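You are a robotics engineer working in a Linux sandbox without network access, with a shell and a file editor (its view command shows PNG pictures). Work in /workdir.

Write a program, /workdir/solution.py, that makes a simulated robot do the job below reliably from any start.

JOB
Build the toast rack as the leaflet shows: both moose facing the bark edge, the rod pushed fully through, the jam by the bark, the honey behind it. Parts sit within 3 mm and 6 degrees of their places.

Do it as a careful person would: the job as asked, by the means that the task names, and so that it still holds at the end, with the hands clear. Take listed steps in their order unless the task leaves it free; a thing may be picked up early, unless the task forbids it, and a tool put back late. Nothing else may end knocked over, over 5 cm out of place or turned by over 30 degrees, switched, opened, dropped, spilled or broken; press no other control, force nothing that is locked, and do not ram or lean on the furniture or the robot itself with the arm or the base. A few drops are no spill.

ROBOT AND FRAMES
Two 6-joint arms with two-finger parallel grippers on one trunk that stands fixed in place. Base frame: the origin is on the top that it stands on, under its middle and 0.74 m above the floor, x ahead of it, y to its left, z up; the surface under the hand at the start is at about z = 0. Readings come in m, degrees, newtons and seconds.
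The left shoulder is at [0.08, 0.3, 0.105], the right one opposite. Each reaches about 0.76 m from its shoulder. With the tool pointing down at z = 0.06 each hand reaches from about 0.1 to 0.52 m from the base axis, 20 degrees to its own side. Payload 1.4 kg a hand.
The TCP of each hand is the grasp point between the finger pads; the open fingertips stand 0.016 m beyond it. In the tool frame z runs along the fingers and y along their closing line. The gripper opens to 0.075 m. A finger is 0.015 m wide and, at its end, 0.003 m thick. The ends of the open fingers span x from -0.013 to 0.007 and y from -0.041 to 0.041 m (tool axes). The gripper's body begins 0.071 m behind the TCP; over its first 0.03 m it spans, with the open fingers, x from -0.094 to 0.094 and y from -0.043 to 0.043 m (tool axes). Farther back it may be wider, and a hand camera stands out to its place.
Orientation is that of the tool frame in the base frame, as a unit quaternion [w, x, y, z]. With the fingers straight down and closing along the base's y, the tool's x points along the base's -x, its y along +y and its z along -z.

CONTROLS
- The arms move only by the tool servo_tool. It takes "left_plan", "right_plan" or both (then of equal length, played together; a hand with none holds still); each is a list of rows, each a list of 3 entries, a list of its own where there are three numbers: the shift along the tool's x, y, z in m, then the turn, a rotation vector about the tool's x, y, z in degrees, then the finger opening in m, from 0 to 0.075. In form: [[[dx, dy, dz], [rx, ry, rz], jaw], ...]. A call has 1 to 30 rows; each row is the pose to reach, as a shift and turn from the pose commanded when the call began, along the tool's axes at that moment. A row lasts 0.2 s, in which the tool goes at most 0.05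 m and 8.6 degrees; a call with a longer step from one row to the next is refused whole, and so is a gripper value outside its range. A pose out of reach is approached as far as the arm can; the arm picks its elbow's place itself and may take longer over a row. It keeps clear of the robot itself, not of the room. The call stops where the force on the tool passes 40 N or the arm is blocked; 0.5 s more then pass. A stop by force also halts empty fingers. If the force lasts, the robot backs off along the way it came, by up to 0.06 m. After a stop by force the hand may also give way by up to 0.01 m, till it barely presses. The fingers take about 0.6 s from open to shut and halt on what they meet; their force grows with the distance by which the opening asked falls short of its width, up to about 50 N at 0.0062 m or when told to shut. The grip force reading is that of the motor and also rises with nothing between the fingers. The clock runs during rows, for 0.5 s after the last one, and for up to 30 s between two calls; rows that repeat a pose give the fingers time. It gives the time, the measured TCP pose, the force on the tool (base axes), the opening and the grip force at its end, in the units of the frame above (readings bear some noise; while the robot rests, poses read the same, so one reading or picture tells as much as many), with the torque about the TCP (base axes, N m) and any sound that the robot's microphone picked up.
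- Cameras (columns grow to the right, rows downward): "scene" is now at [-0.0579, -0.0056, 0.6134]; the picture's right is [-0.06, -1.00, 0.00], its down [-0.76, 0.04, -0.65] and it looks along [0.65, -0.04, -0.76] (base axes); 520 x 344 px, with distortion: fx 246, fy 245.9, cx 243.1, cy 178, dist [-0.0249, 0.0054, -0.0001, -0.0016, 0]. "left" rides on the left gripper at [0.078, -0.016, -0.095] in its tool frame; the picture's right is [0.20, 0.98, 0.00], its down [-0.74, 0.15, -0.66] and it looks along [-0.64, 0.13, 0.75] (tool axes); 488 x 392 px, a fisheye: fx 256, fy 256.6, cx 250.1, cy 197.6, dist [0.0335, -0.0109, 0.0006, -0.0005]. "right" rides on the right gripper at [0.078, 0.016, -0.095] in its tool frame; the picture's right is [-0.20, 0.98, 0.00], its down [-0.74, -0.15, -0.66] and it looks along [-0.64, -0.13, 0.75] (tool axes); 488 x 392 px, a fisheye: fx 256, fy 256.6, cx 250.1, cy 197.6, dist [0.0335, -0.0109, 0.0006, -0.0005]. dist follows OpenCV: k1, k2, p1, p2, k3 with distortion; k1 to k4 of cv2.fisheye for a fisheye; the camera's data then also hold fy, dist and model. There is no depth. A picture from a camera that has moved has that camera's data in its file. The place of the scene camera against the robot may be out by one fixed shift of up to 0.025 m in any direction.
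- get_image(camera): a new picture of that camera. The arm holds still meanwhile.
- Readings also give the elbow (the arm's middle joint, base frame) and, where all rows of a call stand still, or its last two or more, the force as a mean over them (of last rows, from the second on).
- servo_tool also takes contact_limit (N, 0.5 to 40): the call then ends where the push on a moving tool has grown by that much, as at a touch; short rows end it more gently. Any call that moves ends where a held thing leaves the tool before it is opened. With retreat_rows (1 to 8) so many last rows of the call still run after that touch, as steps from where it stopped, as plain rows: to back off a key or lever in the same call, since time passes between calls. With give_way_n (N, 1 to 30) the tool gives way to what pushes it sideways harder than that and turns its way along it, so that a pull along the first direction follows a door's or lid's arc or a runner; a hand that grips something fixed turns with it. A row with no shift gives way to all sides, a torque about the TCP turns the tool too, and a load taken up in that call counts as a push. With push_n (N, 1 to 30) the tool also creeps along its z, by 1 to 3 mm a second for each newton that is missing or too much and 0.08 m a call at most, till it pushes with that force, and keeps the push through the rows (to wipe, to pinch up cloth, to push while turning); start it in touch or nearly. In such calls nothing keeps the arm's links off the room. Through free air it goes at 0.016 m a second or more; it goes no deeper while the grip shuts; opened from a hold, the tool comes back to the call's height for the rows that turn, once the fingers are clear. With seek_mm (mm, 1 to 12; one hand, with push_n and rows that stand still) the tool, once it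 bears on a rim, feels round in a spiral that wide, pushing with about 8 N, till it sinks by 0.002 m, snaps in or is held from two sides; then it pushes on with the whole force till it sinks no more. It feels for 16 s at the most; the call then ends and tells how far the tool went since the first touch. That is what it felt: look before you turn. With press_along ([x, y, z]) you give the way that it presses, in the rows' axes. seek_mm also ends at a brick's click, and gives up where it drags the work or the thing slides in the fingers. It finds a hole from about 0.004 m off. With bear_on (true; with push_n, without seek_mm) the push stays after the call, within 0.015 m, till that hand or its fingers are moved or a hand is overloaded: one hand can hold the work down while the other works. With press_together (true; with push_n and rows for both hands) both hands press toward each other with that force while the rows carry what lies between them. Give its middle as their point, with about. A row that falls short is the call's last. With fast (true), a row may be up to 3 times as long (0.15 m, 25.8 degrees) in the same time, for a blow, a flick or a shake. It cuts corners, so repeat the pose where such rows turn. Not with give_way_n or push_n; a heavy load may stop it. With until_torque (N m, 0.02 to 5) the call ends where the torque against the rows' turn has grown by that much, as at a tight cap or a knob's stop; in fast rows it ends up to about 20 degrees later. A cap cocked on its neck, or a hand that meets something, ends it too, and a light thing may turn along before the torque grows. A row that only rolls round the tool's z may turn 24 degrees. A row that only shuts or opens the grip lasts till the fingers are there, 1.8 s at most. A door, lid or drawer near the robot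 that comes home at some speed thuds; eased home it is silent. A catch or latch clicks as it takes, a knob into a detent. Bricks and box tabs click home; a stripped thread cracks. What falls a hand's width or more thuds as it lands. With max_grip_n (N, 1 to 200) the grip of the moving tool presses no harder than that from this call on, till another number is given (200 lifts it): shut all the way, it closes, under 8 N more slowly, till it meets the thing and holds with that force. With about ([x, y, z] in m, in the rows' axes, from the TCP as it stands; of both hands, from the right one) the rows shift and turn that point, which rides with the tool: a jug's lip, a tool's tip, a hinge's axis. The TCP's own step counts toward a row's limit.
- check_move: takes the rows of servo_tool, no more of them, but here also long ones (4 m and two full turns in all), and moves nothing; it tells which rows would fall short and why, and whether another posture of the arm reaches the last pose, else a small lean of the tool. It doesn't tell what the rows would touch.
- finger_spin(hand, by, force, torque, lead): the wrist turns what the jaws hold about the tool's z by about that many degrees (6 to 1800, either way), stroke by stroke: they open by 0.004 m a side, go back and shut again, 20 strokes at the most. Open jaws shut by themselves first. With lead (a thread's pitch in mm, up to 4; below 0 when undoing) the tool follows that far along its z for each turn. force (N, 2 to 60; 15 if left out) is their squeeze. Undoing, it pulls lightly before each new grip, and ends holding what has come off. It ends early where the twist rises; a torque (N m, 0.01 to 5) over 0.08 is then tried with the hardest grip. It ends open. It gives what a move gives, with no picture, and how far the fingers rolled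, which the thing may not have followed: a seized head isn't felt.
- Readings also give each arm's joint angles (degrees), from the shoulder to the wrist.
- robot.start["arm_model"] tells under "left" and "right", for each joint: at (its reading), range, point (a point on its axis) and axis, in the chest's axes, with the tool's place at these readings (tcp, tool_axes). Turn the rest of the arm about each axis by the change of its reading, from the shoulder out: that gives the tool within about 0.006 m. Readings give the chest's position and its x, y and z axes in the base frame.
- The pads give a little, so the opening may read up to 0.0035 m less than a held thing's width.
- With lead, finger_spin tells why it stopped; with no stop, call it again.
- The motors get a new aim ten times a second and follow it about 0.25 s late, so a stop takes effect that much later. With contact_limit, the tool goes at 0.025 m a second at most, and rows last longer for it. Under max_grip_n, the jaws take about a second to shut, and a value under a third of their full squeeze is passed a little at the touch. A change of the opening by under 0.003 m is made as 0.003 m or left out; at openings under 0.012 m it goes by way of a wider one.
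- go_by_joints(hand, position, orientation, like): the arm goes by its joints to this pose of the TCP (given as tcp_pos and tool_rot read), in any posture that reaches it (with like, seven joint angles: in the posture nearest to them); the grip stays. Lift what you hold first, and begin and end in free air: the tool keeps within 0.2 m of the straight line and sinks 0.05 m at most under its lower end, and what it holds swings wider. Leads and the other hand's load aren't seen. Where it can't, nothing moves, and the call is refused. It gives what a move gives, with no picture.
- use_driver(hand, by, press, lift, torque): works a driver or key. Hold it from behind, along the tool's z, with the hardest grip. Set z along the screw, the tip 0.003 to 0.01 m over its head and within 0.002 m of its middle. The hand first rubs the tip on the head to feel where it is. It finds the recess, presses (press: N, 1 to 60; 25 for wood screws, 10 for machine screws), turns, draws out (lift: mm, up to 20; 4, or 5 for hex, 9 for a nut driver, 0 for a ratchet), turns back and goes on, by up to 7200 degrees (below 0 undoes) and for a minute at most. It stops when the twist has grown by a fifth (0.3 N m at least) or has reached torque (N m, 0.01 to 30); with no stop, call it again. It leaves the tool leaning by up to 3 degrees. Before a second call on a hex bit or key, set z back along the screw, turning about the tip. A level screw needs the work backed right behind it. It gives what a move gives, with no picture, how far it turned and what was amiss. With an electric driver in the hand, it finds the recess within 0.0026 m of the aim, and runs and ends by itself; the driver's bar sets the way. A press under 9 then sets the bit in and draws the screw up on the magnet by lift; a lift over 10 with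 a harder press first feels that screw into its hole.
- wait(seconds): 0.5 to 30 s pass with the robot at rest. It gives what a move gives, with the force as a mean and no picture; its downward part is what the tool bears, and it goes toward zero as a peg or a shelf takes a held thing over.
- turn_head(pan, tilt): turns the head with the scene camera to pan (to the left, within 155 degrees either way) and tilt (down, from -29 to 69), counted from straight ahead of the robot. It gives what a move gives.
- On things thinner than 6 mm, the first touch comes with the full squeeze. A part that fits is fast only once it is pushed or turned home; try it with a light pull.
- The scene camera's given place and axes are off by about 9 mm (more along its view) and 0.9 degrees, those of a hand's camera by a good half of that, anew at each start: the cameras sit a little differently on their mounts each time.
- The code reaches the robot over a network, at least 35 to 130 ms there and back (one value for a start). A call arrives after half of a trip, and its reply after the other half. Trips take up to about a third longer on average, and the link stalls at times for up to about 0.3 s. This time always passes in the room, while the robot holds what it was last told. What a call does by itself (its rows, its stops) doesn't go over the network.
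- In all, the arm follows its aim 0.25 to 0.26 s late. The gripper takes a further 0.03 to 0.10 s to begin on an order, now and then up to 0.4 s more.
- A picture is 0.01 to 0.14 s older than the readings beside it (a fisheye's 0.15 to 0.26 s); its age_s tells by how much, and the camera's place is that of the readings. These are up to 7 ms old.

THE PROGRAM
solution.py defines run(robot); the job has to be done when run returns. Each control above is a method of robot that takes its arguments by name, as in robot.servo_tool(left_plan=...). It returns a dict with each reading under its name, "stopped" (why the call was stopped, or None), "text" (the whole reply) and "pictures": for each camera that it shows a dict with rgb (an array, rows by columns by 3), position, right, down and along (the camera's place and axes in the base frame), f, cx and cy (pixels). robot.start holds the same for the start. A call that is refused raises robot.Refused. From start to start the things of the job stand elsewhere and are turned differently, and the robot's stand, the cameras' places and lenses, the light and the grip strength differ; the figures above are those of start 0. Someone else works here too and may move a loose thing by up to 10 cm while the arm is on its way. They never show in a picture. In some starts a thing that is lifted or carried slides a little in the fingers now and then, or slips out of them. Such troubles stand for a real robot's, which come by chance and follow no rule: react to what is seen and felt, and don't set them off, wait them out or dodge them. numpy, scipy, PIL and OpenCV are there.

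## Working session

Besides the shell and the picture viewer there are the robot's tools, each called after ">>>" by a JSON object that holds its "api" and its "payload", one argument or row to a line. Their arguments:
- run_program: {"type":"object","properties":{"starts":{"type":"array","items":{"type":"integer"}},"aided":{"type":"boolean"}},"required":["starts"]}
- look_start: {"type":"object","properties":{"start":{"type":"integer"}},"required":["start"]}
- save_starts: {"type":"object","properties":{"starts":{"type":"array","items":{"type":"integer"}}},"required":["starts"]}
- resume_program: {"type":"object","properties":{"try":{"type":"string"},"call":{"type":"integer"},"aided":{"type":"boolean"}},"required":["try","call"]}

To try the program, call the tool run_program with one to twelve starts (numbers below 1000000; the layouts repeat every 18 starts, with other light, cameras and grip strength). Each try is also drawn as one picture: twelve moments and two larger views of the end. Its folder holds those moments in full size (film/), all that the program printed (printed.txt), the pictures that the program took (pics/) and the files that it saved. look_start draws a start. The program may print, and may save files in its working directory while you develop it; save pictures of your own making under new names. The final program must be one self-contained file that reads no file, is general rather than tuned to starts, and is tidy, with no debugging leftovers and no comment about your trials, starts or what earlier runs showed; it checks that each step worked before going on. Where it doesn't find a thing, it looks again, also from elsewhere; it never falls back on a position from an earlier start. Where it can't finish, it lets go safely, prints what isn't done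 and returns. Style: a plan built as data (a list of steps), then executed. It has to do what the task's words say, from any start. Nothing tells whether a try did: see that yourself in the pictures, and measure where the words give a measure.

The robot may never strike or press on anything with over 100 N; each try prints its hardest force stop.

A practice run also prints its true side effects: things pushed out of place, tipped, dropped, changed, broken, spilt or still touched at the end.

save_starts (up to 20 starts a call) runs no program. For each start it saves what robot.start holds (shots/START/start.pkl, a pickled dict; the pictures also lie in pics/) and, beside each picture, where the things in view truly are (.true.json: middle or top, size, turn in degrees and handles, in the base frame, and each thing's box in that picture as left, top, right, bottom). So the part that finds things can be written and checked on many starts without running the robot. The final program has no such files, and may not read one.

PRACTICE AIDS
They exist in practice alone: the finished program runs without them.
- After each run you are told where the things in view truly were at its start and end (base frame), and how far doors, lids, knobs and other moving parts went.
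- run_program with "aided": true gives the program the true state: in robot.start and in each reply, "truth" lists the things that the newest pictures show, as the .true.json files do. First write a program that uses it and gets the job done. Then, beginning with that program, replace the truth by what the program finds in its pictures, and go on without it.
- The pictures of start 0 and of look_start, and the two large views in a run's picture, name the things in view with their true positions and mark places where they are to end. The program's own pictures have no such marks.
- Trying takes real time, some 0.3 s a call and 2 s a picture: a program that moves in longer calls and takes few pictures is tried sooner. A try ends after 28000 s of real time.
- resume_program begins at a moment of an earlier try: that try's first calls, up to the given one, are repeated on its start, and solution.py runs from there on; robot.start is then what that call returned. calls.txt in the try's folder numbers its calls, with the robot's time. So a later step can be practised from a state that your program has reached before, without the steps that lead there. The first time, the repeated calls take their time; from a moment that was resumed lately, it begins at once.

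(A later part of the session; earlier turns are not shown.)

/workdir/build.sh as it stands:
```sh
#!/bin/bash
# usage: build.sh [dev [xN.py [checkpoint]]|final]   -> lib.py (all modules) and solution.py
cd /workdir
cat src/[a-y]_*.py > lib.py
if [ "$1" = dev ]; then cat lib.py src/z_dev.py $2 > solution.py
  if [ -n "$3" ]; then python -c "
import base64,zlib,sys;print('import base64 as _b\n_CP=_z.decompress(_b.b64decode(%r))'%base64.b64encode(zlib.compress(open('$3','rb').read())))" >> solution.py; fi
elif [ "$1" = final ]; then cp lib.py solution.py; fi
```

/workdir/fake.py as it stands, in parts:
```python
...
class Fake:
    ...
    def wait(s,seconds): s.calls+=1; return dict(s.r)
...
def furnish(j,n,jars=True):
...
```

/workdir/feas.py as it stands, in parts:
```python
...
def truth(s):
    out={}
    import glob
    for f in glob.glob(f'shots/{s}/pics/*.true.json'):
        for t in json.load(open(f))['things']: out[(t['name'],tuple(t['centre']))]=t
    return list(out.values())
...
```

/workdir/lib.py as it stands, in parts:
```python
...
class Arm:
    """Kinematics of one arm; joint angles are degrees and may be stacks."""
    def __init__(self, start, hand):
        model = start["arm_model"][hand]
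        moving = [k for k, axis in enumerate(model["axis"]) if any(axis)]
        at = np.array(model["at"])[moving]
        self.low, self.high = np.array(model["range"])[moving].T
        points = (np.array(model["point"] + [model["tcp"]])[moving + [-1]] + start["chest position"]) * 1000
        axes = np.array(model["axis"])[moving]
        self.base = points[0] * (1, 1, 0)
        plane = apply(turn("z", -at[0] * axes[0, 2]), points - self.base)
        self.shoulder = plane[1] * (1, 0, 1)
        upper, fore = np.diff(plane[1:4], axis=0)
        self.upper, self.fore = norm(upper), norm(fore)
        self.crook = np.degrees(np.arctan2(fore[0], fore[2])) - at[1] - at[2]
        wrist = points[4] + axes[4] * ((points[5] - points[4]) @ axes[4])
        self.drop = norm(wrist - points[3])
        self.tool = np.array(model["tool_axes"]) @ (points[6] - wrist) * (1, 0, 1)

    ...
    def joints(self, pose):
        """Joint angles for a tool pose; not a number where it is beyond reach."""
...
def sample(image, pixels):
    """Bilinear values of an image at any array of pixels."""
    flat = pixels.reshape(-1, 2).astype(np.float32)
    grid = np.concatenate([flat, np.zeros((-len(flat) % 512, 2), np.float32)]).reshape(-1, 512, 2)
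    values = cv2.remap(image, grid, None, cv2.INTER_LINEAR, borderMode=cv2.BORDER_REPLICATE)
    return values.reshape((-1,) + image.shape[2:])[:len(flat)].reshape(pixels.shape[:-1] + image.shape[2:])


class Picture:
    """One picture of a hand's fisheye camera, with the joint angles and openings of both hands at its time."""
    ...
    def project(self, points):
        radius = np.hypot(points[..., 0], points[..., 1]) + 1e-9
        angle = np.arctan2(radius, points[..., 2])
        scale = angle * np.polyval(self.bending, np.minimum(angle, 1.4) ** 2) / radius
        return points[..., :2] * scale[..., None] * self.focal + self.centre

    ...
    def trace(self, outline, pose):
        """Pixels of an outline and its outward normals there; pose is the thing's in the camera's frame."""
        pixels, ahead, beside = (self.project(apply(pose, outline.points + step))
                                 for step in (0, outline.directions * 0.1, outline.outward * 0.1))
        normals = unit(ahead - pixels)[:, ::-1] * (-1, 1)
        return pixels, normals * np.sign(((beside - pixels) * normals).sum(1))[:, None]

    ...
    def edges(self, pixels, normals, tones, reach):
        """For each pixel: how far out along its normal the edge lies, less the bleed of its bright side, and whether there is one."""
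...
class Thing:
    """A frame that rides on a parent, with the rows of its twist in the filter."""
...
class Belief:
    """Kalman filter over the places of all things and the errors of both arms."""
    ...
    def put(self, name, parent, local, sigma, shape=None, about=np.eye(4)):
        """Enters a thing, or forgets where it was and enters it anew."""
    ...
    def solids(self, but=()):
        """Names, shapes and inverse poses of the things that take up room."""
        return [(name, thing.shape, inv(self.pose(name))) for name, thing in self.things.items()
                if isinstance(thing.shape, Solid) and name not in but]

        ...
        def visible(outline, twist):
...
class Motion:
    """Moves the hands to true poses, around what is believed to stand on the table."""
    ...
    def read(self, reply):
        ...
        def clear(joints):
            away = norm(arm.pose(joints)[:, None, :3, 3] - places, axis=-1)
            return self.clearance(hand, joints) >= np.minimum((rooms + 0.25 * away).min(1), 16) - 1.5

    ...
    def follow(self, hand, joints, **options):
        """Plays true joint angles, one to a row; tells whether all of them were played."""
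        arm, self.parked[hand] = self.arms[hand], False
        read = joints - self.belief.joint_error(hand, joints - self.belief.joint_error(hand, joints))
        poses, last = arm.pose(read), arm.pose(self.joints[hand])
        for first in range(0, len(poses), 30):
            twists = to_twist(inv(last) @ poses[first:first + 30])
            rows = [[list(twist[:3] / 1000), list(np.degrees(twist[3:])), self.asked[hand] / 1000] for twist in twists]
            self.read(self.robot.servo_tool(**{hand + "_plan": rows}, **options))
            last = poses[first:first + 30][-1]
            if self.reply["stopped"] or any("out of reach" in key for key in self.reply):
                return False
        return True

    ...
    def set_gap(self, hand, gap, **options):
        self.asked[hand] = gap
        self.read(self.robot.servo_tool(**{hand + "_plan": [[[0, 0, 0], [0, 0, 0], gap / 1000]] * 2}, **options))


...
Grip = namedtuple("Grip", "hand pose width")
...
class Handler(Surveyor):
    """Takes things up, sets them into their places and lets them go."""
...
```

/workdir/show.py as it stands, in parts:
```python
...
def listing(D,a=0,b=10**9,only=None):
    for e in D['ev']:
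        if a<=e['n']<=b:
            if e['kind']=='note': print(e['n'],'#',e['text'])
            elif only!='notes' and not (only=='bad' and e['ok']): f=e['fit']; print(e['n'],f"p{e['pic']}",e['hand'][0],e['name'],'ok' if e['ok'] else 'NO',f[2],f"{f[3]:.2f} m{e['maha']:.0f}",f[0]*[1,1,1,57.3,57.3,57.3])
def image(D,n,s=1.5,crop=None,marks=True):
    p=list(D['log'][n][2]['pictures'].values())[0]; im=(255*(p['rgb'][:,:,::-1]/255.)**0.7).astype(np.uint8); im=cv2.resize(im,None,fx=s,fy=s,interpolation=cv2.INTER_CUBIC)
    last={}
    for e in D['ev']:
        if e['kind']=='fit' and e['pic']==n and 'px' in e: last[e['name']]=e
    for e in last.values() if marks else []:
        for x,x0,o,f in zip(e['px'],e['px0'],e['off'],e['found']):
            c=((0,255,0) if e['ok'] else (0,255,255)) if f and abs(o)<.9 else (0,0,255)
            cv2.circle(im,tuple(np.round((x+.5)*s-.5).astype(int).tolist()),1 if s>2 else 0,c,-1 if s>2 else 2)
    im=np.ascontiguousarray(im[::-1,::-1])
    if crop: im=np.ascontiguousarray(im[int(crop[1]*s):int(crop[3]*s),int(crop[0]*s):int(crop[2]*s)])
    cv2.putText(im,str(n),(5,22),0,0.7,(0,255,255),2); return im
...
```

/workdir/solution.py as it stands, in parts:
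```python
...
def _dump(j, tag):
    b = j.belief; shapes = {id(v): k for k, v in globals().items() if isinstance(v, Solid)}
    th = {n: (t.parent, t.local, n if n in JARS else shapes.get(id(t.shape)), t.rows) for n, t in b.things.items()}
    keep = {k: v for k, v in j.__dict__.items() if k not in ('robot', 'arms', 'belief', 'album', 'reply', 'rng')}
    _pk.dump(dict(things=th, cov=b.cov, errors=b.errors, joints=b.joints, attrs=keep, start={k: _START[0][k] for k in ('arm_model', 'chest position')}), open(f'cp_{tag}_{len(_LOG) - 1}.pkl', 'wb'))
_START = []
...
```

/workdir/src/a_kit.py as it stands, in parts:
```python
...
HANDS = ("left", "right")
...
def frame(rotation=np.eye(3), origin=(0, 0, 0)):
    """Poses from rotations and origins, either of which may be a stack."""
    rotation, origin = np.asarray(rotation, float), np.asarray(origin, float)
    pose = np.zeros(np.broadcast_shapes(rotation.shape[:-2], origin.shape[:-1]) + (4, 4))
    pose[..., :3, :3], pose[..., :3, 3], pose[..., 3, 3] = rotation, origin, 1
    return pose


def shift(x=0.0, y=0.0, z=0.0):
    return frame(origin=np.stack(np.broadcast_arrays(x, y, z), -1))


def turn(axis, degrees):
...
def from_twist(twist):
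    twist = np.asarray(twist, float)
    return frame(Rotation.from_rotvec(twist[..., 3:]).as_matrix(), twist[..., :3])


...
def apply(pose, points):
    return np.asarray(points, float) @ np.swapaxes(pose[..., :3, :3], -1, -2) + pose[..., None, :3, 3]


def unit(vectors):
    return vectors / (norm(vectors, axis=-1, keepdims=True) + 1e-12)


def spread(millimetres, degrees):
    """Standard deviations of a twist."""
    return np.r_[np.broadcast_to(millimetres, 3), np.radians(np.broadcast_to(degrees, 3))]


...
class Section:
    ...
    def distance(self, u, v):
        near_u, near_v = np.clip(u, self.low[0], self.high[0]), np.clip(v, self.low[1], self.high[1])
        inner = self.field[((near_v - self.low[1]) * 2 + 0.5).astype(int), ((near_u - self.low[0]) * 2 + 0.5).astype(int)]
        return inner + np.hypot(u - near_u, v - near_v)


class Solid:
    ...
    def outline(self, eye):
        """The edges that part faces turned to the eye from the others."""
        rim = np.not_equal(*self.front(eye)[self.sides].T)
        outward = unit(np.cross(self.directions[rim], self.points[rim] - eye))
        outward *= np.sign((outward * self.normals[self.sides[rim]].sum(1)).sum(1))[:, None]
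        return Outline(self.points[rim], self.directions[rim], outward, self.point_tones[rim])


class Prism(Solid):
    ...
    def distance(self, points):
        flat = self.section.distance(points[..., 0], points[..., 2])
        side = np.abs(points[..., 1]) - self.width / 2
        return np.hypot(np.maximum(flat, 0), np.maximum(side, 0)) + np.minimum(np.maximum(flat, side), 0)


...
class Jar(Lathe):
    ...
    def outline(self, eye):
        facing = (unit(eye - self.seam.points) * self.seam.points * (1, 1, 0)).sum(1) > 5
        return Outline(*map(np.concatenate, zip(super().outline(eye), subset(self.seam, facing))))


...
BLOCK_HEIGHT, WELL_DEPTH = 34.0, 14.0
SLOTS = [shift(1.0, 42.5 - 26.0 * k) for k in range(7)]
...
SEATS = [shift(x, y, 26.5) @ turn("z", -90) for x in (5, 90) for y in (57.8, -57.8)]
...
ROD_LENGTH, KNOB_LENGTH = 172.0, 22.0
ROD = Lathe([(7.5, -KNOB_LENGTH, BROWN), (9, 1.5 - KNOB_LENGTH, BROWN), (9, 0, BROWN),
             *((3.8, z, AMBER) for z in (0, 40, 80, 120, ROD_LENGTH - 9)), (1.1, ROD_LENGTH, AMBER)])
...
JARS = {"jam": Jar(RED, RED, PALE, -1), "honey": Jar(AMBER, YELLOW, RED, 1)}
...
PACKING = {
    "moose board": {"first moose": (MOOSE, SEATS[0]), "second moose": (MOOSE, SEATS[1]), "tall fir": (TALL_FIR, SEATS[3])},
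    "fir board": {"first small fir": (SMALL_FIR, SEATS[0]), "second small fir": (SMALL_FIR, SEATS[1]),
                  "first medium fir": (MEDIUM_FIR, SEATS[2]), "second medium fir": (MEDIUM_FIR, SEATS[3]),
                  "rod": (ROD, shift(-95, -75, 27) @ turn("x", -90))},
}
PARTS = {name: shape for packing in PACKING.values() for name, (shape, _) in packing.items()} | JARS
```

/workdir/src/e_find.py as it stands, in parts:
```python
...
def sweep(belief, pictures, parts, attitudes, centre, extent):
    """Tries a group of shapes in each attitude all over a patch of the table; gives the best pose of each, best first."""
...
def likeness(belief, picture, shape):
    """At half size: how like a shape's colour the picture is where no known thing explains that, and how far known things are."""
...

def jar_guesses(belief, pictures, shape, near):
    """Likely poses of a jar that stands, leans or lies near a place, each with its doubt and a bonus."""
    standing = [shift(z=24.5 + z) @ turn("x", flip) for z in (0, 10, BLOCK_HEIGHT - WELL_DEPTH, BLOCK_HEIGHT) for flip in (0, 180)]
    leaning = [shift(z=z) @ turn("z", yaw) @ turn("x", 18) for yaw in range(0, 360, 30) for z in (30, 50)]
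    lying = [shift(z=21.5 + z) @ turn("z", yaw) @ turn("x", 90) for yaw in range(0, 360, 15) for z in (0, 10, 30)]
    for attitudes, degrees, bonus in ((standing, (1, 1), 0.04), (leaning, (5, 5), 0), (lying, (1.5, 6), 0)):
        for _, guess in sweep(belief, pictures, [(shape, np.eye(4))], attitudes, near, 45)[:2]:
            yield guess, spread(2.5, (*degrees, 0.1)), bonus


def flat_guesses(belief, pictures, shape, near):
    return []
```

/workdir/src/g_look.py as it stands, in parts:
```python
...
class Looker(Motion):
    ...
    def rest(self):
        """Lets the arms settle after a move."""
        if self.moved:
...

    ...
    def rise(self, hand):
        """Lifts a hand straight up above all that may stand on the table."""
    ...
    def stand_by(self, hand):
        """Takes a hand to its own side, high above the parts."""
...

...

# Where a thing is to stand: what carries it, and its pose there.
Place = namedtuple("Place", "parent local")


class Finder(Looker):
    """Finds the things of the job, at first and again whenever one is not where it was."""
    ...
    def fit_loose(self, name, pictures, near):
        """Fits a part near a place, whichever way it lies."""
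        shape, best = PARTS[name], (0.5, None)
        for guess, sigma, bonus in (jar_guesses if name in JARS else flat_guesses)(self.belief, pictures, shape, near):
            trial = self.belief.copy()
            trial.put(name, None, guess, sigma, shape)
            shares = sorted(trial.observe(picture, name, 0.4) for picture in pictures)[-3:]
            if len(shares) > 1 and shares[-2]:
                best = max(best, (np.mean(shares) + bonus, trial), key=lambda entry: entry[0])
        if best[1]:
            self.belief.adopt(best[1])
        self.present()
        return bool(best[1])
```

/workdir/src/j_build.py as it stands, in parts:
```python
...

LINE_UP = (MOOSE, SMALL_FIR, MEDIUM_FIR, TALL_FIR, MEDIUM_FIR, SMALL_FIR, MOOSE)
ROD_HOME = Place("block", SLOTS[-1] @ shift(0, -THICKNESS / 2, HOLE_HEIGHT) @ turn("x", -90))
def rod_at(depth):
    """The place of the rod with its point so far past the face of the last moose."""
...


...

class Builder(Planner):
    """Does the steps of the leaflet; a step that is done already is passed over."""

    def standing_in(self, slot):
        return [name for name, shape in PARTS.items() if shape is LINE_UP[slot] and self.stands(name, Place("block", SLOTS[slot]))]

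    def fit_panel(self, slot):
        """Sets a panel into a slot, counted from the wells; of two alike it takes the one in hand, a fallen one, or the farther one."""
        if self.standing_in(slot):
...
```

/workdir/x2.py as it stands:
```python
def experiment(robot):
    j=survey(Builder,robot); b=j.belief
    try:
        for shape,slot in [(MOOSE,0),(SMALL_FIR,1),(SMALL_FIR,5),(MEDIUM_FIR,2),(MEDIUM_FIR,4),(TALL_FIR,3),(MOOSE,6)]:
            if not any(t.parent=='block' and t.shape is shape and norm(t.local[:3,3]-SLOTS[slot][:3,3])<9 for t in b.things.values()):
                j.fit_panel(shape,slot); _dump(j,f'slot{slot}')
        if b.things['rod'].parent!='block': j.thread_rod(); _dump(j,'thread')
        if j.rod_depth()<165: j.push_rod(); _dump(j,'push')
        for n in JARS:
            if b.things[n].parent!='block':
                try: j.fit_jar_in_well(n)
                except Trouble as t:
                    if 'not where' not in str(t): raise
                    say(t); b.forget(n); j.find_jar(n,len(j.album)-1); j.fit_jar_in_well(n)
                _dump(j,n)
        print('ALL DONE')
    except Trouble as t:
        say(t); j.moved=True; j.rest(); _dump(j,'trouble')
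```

```bash
cd /workdir && python - <<'EOF'
def sub(path, old, new):
    s=open(path).read(); assert s.count(old)==1,(path,old,s.count(old)); open(path,'w').write(s.replace(old,new))
E='src/e_find.py'
s=open(E).read(); s=s[:s.index('def jar_guesses')]
s+='''def jar_guesses(belief, pictures, shape, near):
    """Likely places of a jar that stands, leans or lies near a point, each with its doubt and a bonus."""
    standing = [shift(z=24.5 + z) @ turn("x", flip) for z in (0, 10, BLOCK_HEIGHT - WELL_DEPTH, BLOCK_HEIGHT) for flip in (0, 180)]
    leaning = [shift(z=z) @ turn("z", yaw) @ turn("x", 18) for yaw in range(0, 360, 30) for z in (30, 50)]
    lying = [shift(z=21.5 + z) @ turn("z", yaw) @ turn("x", 90) for yaw in range(0, 360, 15) for z in (0, 10, 30)]
    for attitudes, degrees, bonus in ((standing, (1, 1), 0.04), (leaning, (5, 5), 0), (lying, (1.5, 6), 0)):
        for _, guess in sweep(belief, pictures, [(shape, np.eye(4))], attitudes, near, 45)[:2]:
            yield Place(None, guess), spread(2.5, (*degrees, 0.1)), bonus


def cover_search(belief, pictures, shape, near):
    """Poses of a panel or the rod near a point that cover its colour best and cut through nothing, with their scores."""
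    rng, flat = np.random.default_rng(0), isinstance(shape, Prism)
    core = np.mgrid[-39:40:6, :1, -11:120:6].reshape(3, -1).T if flat else np.outer(np.arange(3, ROD_LENGTH, 4), (0, 0, 1))
    core = core[shape.distance(core) < -1]
    centre = core.mean(0)
    cells = np.moveaxis(np.mgrid[-200:200:4, -200:200:4, -20:160:4], 0, -1) + near * (1, 1, 0)
    room = np.min([cells[..., 2], *(other.distance(apply(back, cells)) for _, other, back in belief.solids())], 0)
    scenes = [(picture, belief.camera(picture), *likeness(belief, picture, shape)) for picture in pictures]

    def score(poses, blur):
        points = apply(poses, core - centre)
        index = np.clip(np.round((points - cells[0, 0, 0]) / 4).astype(int), 0, np.subtract(room.shape, 1))
        total = np.clip((room[tuple(np.moveaxis(index, -1, 0))] + 1) / 6, -1, 0).mean(1)
        for picture, camera, like, depths in scenes:
            ways = apply(inv(camera), points).astype(np.float32)
            pixels = picture.project(ways) / 2
            gain = sample(cv2.GaussianBlur(np.maximum(like, 0.4 * like), (0, 0), blur), pixels) * (sample(depths, pixels) > norm(ways, axis=-1) - 4)
            facing = np.abs((unit(poses[:, :3, 3] - camera[:3, 3]) * poses[:, :3, 1 if flat else 2]).sum(1))
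            total += gain.mean(1) * (0.85 * facing + 0.15 if flat else np.sqrt(1 - facing ** 2)) / len(scenes)
        return total

    poses = frame(Rotation.random(6000, rng).as_matrix(), near * (1, 1, 0) + rng.uniform((-50, -50, 0), (50, 50, 80), (6000, 3)))
    scores = score(poses, 5.0)
    for step, count in zip(np.geomspace(1, 0.06, 28), np.linspace(60, 15, 28).astype(int)):
        twists = rng.normal(size=(count, 30, 6)) * spread(12, 22) * step * (np.arange(30) > 0)[:, None]
        trials = poses[np.argsort(-scores)[:count], None] @ from_twist(twists.reshape(-1, 6)).reshape(count, 30, 4, 4)
        scores = score(trials.reshape(-1, 4, 4), max(4 * step, 0.6)).reshape(count, -1)
        poses, scores = trials[np.arange(count), scores.argmax(1)], scores.max(1)
    found = []
    for k in np.argsort(-scores):
        points = apply(poses[k], core - centre)
        if all(norm(points[:, None] - other, axis=-1).min(1).max() > 8 for _, _, other in found):
            found.append((scores[k], poses[k] @ shift(*-centre), points))
    return [entry[:2] for entry in found[:4]]


def flat_guesses(belief, pictures, shape, near):
    """Likely places of a panel or the rod near a point, loose or in a hole, each with its doubt and a bonus."""
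    found = cover_search(belief, pictures, shape, near)
    if shape is ROD:
        found += [(score, pose @ shift(z=ROD_LENGTH) @ turn("x", 180)) for score, pose in found]
        holes = [rod_at(depth) for depth in range(20, 175, 8)]
    else:
        holes = [Place(parent, hole @ turn("z", flip)) for flip in (0, 180)
                 for parent, row in (("block", SLOTS), *((board, SEATS) for board in PACKING)) for hole in row]
    for score, pose in found:
        yield Place(None, pose), spread(2.5, (3, 3, 0.1 if shape is ROD else 3)), (score - found[0][0]) / 2
    for hole in holes:
        middle = apply(belief.pose(hole.parent) @ hole.local, [shape.middle])
        if norm(middle - apply(found[0][1], [shape.middle])) < (40 if shape is ROD else 15):
            yield hole, spread((0.7, 0.7, 4 if shape is ROD else 1), (1, 1, 0.5)), 0.04
'''
open(E,'w').write(s)
G='src/g_look.py'
sub(G,'''# Where a thing is to stand: what carries it, and its pose there.
Place = namedtuple("Place", "parent local")


''','')
sub(G,'''        for guess, sigma, bonus in (jar''','''        for place, sigma, bonus in (jar''')
sub(G,'''trial.put(name, None, guess, sigma, shape)''','''trial.put(name, *place, sigma, shape)''')
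J='src/j_build.py'
s=open(J).read(); a=s.index('LINE_UP ='); b=s.index('class Builder'); blk=s[a:b]; open(J,'w').write(s[:a]+s[b:])
A='src/a_kit.py'
open(A,'a').write('''
# Where a thing is to stand: what carries it, and its pose there.
Place = namedtuple("Place", "parent local")

'''+blk.rstrip()+'\n\n')
EOF
cat > src/z_dev.py <<'EOF'

# ================================================================ DEV ONLY
import pickle as _pk, time as _time, traceback as _tb, zlib as _z
np.set_printoptions(precision=1, suppress=True, linewidth=200)
FORCE_CORNER = 0; DROPS = {}; UNTIL = None
_LOG = []; _EV = []; _JOB = []; _T0 = _time.process_time(); _ARM = []
class _Rec:
    def __init__(s, robot): s._r = robot; s.start = robot.start; s.Refused = robot.Refused; _LOG.append(('start', {}, robot.start))
    def __getattr__(s, name):
        def call(**k):
            r = getattr(s._r, name)(**k); _LOG.append((name, k, r))
            if r.get('stopped') or any('out of reach' in a for a in r): note('STOP', (r.get('stopped') or '')[15:75], [a for a in r if 'reach' in a])
            return r
        return call
def note(*a):
    t = ' '.join(str(np.round(x, 2)) if isinstance(x, float) else str(x) for x in a); _EV.append(dict(kind='note', n=len(_LOG) - 1, text=t))
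_print = print
def print(*a): note(*a); _print(len(_LOG) - 1, *a)
say = print
_pi = Picture.__init__
def _pinit(s, *a): _pi(s, *a); s.n = len(_LOG) - 1
Picture.__init__ = _pinit
_fo = fit_outline; _last = {}
def fit_outline(picture, shape, pose, cov, visible, guess=None):
    f = _fo(picture, shape, pose, cov, visible, guess); now = pose @ from_twist(f.twist)
    o = visible(picture.outline(shape, now), f.twist); d = dict(fit=tuple(f), pose=now, maha=f.twist @ np.linalg.solve(cov, f.twist), sd=np.sqrt(np.diag(cov)))
    if len(o.points):
        px, n = picture.trace(o, now); off, found = picture.edges(px, n, o.tones, 2.0); d.update(px=px.astype('f4'), off=off.astype('f4'), found=found)
    _last.clear(); _last.update(d); return f
_ob = Belief.observe
def _observe(s, picture, name, *a, **k):
    ok = _ob(s, picture, name, *a, **k); _EV.append(dict(_last, kind='fit', n=len(_LOG) - 1, pic=picture.n, hand=picture.hand, name=name, ok=ok, joints=picture.joints, gap=picture.gaps, trial=s is not _JOB[0].belief,
        poses={t: s.pose(t) for t in [name, *HANDS]})); return ok
Belief.observe = _observe
def _state(j):
    b = j.belief; shapes = {id(v): k for k, v in globals().items() if isinstance(v, Solid)}
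    th = {n: (t.parent, t.local, n if n in JARS else shapes.get(id(t.shape)), t.rows) for n, t in b.things.items()}
    keep = {k: v for k, v in j.__dict__.items() if k not in ('robot', 'arms', 'belief', 'album', 'reply', 'rng', 'grip')}
    g = getattr(j, 'grip', None)
    return _pk.loads(_pk.dumps(dict(things=th, cov=b.cov, errors=b.errors, joints=b.joints, attrs=keep, grip=g and (*g[:3], g.place and tuple(g.place)), start={k: _START[0][k] for k in ('arm_model', 'chest position')})))
def _dump(j, tag): _pk.dump(_state(j), open(f'cp_{tag}_{len(_LOG) - 1}.pkl', 'wb'))
_fl = Finder.fit_loose
def _fit_loose(j, name, pictures, near):
    e = dict(kind='loose', n=len(_LOG) - 1, name=name, near=near, pics=[(p.n, p.hand, p.joints, p.gaps) for p in pictures], state=_state(j)); _EV.append(e)
    e['ok'] = _fl(j, name, pictures, near); e['pose'] = j.belief.pose(name) if e['ok'] else None
    note('loose', name, near, e['ok'], *([j.belief.middle(name), e['pose'][:3, 1], e['pose'][:3, 2], j.belief.things[name].parent] if e['ok'] else [])); return e['ok']
Finder.fit_loose = _fit_loose
def _save():
    job = _JOB[0] if _JOB else None
    state = dict(errors=job.belief.errors, poses={t: job.belief.pose(t) for t in job.belief.things}) if job else {}
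    _pk.dump(dict(log=_LOG, ev=_EV, state=state), open('log.pkl', 'wb')); _print('cpu', round(_time.process_time() - _T0), 'calls', len(_LOG), 'time', round(max(e[2].get('time', 0) for e in _LOG)))
_START = []; _bi = Builder.__init__
def _binit(j, robot):
    _JOB.append(j)
    if '_CP' not in globals(): _START.append(robot.start); return _bi(j, robot)
    S = _pk.loads(_CP); _START.append(S['start']); j.stroke = []; j.last_seen = {}; j.missing = set(); j.calibrated = set(HANDS); j.surveyed = set(HANDS); S['attrs'].pop('floor', 0)
    j.__dict__.update(S['attrs']); j.robot = robot; j.album = deque(maxlen=20); j.rng = np.random.default_rng(0)
    g = S.get('grip'); j.grip = g and Grip(*g[:3], g[3] and Place(*g[3]))
    j.arms = {h: Arm(S['start'], h) for h in HANDS}; b = j.belief = Belief(j.arms); b.cov, b.errors, b.joints = S['cov'], S['errors'], S['joints']
    b.things = {n: Thing(p, l, JARS.get(s) or globals().get(s or ''), r) for n, (p, l, s, r) in S['things'].items()}; j.missing |= PARTS.keys() - b.things.keys(); j.moved = True; j.rest()
Builder.__init__ = _binit
class _Halt(Exception): pass
def _wrap(number, step):
    def action(j, *a):
        n = len(_LOG); _ARM[:] = [number]; step.action(j, *a)
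        if len(_LOG) > n: _dump(j, f'step{number}')
        if number == UNTIL: raise _Halt
    return step._replace(action=action)
PLAN = [_wrap(*e) for e in enumerate(PLAN)]
_rec = Builder.recover
def _recover(j): _dump(j, 'trouble'); _rec(j)
Builder.recover = _recover
_fw = Motion.follow
def _follow(j, hand, joints, **options):
    """DROPS: step number -> share of the carry after which the fingers let go."""
    import sys
    if j.held[hand] and _ARM and _ARM[0] in DROPS and sys._getframe(1).f_code.co_name == 'travel':
        k = max(1, int(len(joints) * DROPS.pop(_ARM[0]))); name, j.held[hand] = j.held[hand], None
        _fw(j, hand, joints[:k]); j.set_gap(hand, j.gap[hand] + 14); j.robot.wait(seconds=1.0); j.set_gap(hand, 0.0); j.held[hand] = name; say('DROP', name, j.belief.middle(name)); j.read(j.reply)
    return _fw(j, hand, joints, **options)
Motion.follow = _follow
_run = run
def run(robot):
    try: (globals().get('experiment') or _run)(_Rec(robot))
    except _Halt: pass
    except Exception: _print(_tb.format_exc()[-1500:])
    finally: _save()
EOF
echo "" > x0.py
python - <<'EOF'
s=open('/workdir/show.py').read()
s=s.replace("            elif only!='notes' and not","            elif e['kind']=='fit' and only!='notes' and not").replace("for x,x0,o,f in zip(e['px'],e['px0'],e['off'],e['found'])","for x,o,f in zip(e['px'],e['off'],e['found'])")
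open('/workdir/show.py','w').write(s)
EOF
cat > t8.py <<'EOF'
"""offline whole job with a kinematic fake and perfect sight"""
from fake import *
import lib
NOTES=[]
lib.note=lambda *a:NOTES.append(a); lib.FORCE_CORNER=0
Belief.observe=lambda s,*a,**k:1.0
Motion.picture=lambda s,h:type('P',(),dict(hand=h,joints=dict(s.joints)))()
def make(n):
    f=Fake(n); j=Builder(f); furnish(j,n); j.calibrated=set(HANDS); j.surveyed=set(HANDS); j.missing=set(); j.fence=j.belief.pose('moose board')[0,3]+150
    og=Handler.grasp
    W={h:0 for h in HANDS}; f.width=lambda h:W[h]/1000
    def grasp(name,grip): W[grip.hand]=grip.width-.7; og(j,name,grip)
    def release(hand): Handler.release(j,hand); W[hand]=0
    j.grasp=grasp; j.release=release
    for h in HANDS: j.rise(h)
    return j
if __name__=='__main__':
  for n in map(int,sys.argv[1:]):
    t=time.process_time(); j=make(n); NOTES.clear()
    try:
        for step in PLAN:
            if step.arguments and step.arguments[0] in JARS and step.arguments[0] not in j.belief.things: continue
            if step.action is Builder.inspect and len(j.belief.things)<15: continue
            step.action(j,*step.arguments)
    except Trouble as e: print('TROUBLE',step.words,e)
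    print(n,f'cpu {time.process_time()-t:.0f} rows {j.robot.rows}',' '.join(f"{a[3][0]}{a[2]:.2f}"+('' if a[7]=='block' else '*' if a[7] else '!') for a in NOTES if a[0]=='take'),flush=True)
EOF
./build.sh && python t8.py 0 1
```

```text
0 cpu 13 rows 1200 l1.00 r1.00 r1.00 r1.00 r1.00 l1.00 l1.00 r0.95 l0.80 l0.80
1 cpu 10 rows 1218 l1.00 l1.00 l1.00 l1.00 l1.00 l1.00 l1.00* r0.80 r0.58 l0.80 l0.80
```

```bash
cd /workdir && (python t8.py 2 3 4 5 6 7 8 9 > /tmp/a.txt 2>&1 & python t8.py 10 11 12 13 14 15 16 17 > /tmp/b.txt 2>&1; wait; cat /tmp/a.txt /tmp/b.txt)
cat > t9.py <<'EOF'
"""offline: a panel lies flat somewhere between its seat and slot"""
from t8 import *
rng=np.random.default_rng(int(sys.argv[1])); ORDER=[0,1,5,2,4,3,6]
for trial in range(int(sys.argv[2])):
    n=rng.integers(18); j=make(n); b=j.belief; k=rng.integers(7)
    for h in HANDS: j.stand_by(h)
    used=[]
    for slot in ORDER[:k+1]:
        name=[p for p,s in PARTS.items() if s is LINE_UP[slot] and p not in used][0]; used.append(name); seat=b.pose(name)
        b.put(name,'block',SLOTS[slot],spread(.1,.1))
    shape=PARTS[name]; goal=b.pose(name); others=b.solids(but=[name])
    for _ in range(3000):
        c=seat[:3,3]+(goal[:3,3]-seat[:3,3])*rng.random()+rng.normal(0,45,3)
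        P=shift(c[0],c[1],0)@turn('z',rng.uniform(0,360))@turn('x',rng.choice([90,-90]))@shift(*-shape.middle); ok=False
        for z in (3.1,13.1,29.1,37.1):
            Q=shift(z=z)@P; d=np.min([s.distance(apply(B@Q,shape.cloud)) for _,s,B in others],0)
            if d.min()>-0.3: ok=z<4 or (d<1).mean()>0.25; break
        if ok: break
    b.put(name,None,Q,spread(.1,.1)); NOTES.clear(); t=time.process_time(); res='ok'
    try: j.fit_panel(slot)
    except Trouble as e: res='TROUBLE '+str(e)
    print(n,name,'at',b.middle(name)[:2]*0+c[:2],round(z),f'cpu {time.process_time()-t:.0f}',' '.join((f"{a[3][0]}:w{a[6]:.0f}" if a[0]=='take' else f"pass>{a[2][0]}{a[3][[0,2]].round()}")+('' if a[-1]=='block' else '*' if a[-1] else '!') for a in NOTES if a[0] in('take','pass')),res,flush=True)
EOF
(python t9.py 1 14 > /tmp/a.txt 2>&1 & python t9.py 2 14 > /tmp/b.txt 2>&1; wait; cat /tmp/a.txt /tmp/b.txt)
```

```text
2 cpu 10 rows 1252 l1.00 l1.00 l1.00 l1.00 l1.00 l1.00 l1.00* r0.80 r0.74 l0.80 l0.80
3 cpu 11 rows 1185 l1.00 r1.00 l1.00 r1.00 r1.00 l1.00 l1.00 r0.74 l0.80 l0.80
4 cpu 14 rows 1293 l1.00 l1.00 r1.00 r1.00 r1.00 l1.00 l1.00* l0.80 r0.74 l0.80 l0.80
5 cpu 10 rows 1242 l1.00 l1.00 l1.00 l1.00 l1.00 l1.00 l1.00* r0.80 r0.74 l0.72 l0.80
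6 cpu 9 rows 1195 l1.00 r1.00 l1.00 r1.00 r1.00 l1.00 l1.00 r0.74 l0.80 l0.72
7 cpu 11 rows 1266 l1.00 l1.00 r1.00 r1.00 r1.00 l1.00 l1.00* r0.80 r0.74 l0.80 l0.80
8 cpu 10 rows 1062 l1.00 r1.00 r1.00 r1.00 r1.00 l1.00 l1.00 r0.91 l0.80
9 cpu 9 rows 1239 l1.00 l1.00 l1.00 l1.00 l1.00 l1.00 l1.00* r0.77 r0.74 l0.80 l0.80
10 cpu 14 rows 1201 l1.00 r1.00 r1.00 r1.00 r1.00 r1.00 l1.00 r0.95 l0.80 l0.80
11 cpu 11 rows 1199 l1.00 l1.00 r1.00 r1.00 r1.00 l1.00 l1.00 r0.74 l0.80 l0.68
12 cpu 11 rows 1193 l1.00 r1.00 r1.00 r1.00 r1.00 l1.00 l1.00 r0.74 l0.80 l0.72
13 cpu 13 rows 1298 l1.00 r1.00 r1.00 r1.00 r1.00 r1.00 l1.00* r0.61 r0.91 l0.80 l0.80
14 cpu 11 rows 1227 l1.00 r1.00 r1.00 r1.00 r1.00 l1.00 l1.00 r0.95 l0.80 l0.80
15 cpu 9 rows 1157 l1.00 l1.00 r1.00 r1.00 r1.00 l1.00 l1.00 r0.74 l0.80 l0.80
16 cpu 12 rows 1239 l1.00 r1.00 r1.00 r1.00 r1.00 l1.00 l1.00 r0.95 l0.80 l0.35
17 cpu 10 rows 1198 l1.00 r1.00 r1.00 r1.00 r1.00 r1.00 l1.00 r0.91 l0.72 l0.72
8 first medium fir at [438.7 -78.7] 3 cpu 2 r:w40! pass>l[ 0. 64.] ok
11 first small fir at [427.3  64.3] 3 cpu 5 r:w56! pass>l[  6. -12.]! pass>r[ 0. 70.] ok
0 second medium fir at [ 518.4 -256.2] 3 cpu 1 l:w6* TROUBLE no grip picks the second medium fir up
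6 second moose at [195.1 112.4] 3 cpu 2 l:w40! pass>r[-18.  56.] ok
6 second small fir at [206.3  27.6] 3 cpu 2 r:w56! pass>l[ 0. 70.] ok
3 first moose at [426.9 218.7] 3 cpu 9 l:w59! pass>r[ 0. 49.] TROUBLE the left hand found no clear way
4 first medium fir at [441.4  14. ] 3 cpu 3 r:w38! pass>l[ 0. 58.] ok
17 first moose at [493.8  98.2] 3 cpu 1 l:w6 ok
2 first small fir at [421.7 181.2] 3 cpu 3 l:w40! pass>r[ 0. 46.]* l:w6 ok
0 second moose at [466.5  39.6] 3 cpu 2 r:w59! pass>l[-18.  56.] ok
8 second moose at [250.9 119.7] 3 cpu 4 l:w40! pass>r[-18.  56.] ok
17 second moose at [422.8 130.7] 3 cpu 4 l:w40! pass>r[-18.  56.] ok
3 second medium fir at [456.1 -15.2] 3 cpu 2 r:w56! pass>l[ 0. 64.] ok
5 first medium fir at [499.8 130.1] 3 cpu 1 l:w6 ok
15 first small fir at [206.4  55.5] 3 cpu 2 r:w40! pass>l[ 0. 70.] ok
13 first moose at [456.5  76.9] 3 cpu 3 l:w59! pass>r[ -5. -12.]! pass>l[ 0. 49.] ok
0 tall fir at [486.    1.3] 3 cpu 1 l:w6* TROUBLE no grip picks the tall fir up
13 first moose at [176.5   9.1] 3 cpu 2 r:w40! pass>l[ 0. 49.] ok
15 second moose at [426.5  61.2] 3 cpu 6 l:w54! pass>r[-8. -7.]! pass>l[-22.  67.] ok
7 second medium fir at [533.6 -97.4] 3 cpu 1 l:w6* TROUBLE no grip picks the second medium fir up
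12 tall fir at [495.1 135.5] 3 cpu 1 l:w6* TROUBLE no grip picks the tall fir up
3 first moose at [212.7 579.6] 3 cpu 2 l:w40! pass>r[ 0. 49.] ok
8 first small fir at [222.7 -58. ] 3 cpu 2 r:w40! pass>l[ 0. 70.] ok
2 second moose at [435.6 283.7] 3 cpu 2 l:w59! pass>r[-18.  56.] ok
2 first moose at [193.  250.9] 3 cpu 1 r:w40! pass>l[ 0. 49.] ok
13 tall fir at [437.7 106.4] 3 cpu 2 l:w56! pass>r[ 0. 88.] ok
4 first small fir at [218.4 156.5] 3 cpu 1 r:w6 ok
11 first moose at [451.4 202. ] 3 cpu 1 l:w6 ok
```

```bash
cd /workdir && python - <<'EOF'
from feas import *
for s in range(18):
    T={t['name']:t for t in truth(s)}
    g=lambda n:np.array(T[n]['centre'])*1000 if n in T else np.full(3,np.nan)
    print(s,'leaf',g('leaflet')[:2],T.get('leaflet',{}).get('yaw'),'-block',(g('leaflet')-g('slotted maple block'))[:2],'-mb',(g('leaflet')-g('moose parts board'))[:2],'-fb',(g('leaflet')-g('fir parts board'))[:2], [k[:14] for k in T if k not in('leaflet',) and not any(w in k for w in('fir','moose','jar','block','rod'))] if s<2 else '')
EOF
cat > x3.py <<'EOF'
FORCE_CORNER=1
def experiment(robot):
    r=np.random.default_rng(int(robot.start['pictures']['left']['rgb'].sum()))
    for k in r.choice(np.arange(2,9),3,replace=False): DROPS[int(k)]=r.uniform(.15,.95)
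    for k in (9,11,12): DROPS[k]=r.uniform(.15,.95)
    _run(robot)
EOF
./build.sh dev x3.py; (nohup sh -c 'for i in $(seq 400); do free -m | awk "/Mem/{print \$3}"; sleep 10; done' > /tmp/mem.txt 2>&1 &)
```

```text
0 leaf [597.   1.] -91.0 -block [257.   3.] -mb [ 253. -292.] -fb [258. 279.] ['cracker pack', 'marshmallow pa']
1 leaf [nan nan] None -block [nan nan] -mb [nan nan] -fb [nan nan] ['cracker pack', 'brown pizza bo', 'brown pizza bo']
2 leaf [nan nan] None -block [nan nan] -mb [nan nan] -fb [nan nan] 
3 leaf [597.  85.] -89.0 -block [278. -28.] -mb [ 262. -305.] -fb [248. 254.] 
4 leaf [nan nan] None -block [nan nan] -mb [nan nan] -fb [nan nan] 
5 leaf [nan nan] None -block [nan nan] -mb [nan nan] -fb [nan nan] 
6 leaf [609.  71.] -88.0 -block [294. -34.] -mb [ 274. -322.] -fb [282. 247.] 
7 leaf [nan nan] None -block [nan nan] -mb [nan nan] -fb [nan nan] 
8 leaf [598.  26.] -87.0 -block [251.   4.] -mb [ 263. -264.] -fb [276. 285.] 
9 leaf [nan nan] None -block [nan nan] -mb [nan nan] -fb [nan nan] 
10 leaf [599.   9.] -88.0 -block [256.   1.] -mb [ 248. -282.] -fb [249. 283.] 
11 leaf [nan nan] None -block [nan nan] -mb [nan nan] -fb [nan nan] 
12 leaf [615.  52.] -92.0 -block [279.   6.] -mb [ 280. -288.] -fb [280. 274.] 
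13 leaf [600.   4.] -95.0 -block [268.  -7.] -mb [ 264. -289.] -fb [271. 278.] 
14 leaf [611. -12.] -90.0 -block [273. -21.] -mb [ 276. -302.] -fb [274. 257.] 
15 leaf [614.  75.] -92.0 -block [308. -46.] -mb [ 279. -315.] -fb [305. 241.] 
16 leaf [605.   7.] -90.0 -block [267.  -2.] -mb [ 260. -272.] -fb [278. 280.] 
17 leaf [600.  -3.] -90.0 -block [297. -16.] -mb [ 267. -302.] -fb [275. 264.] 
```

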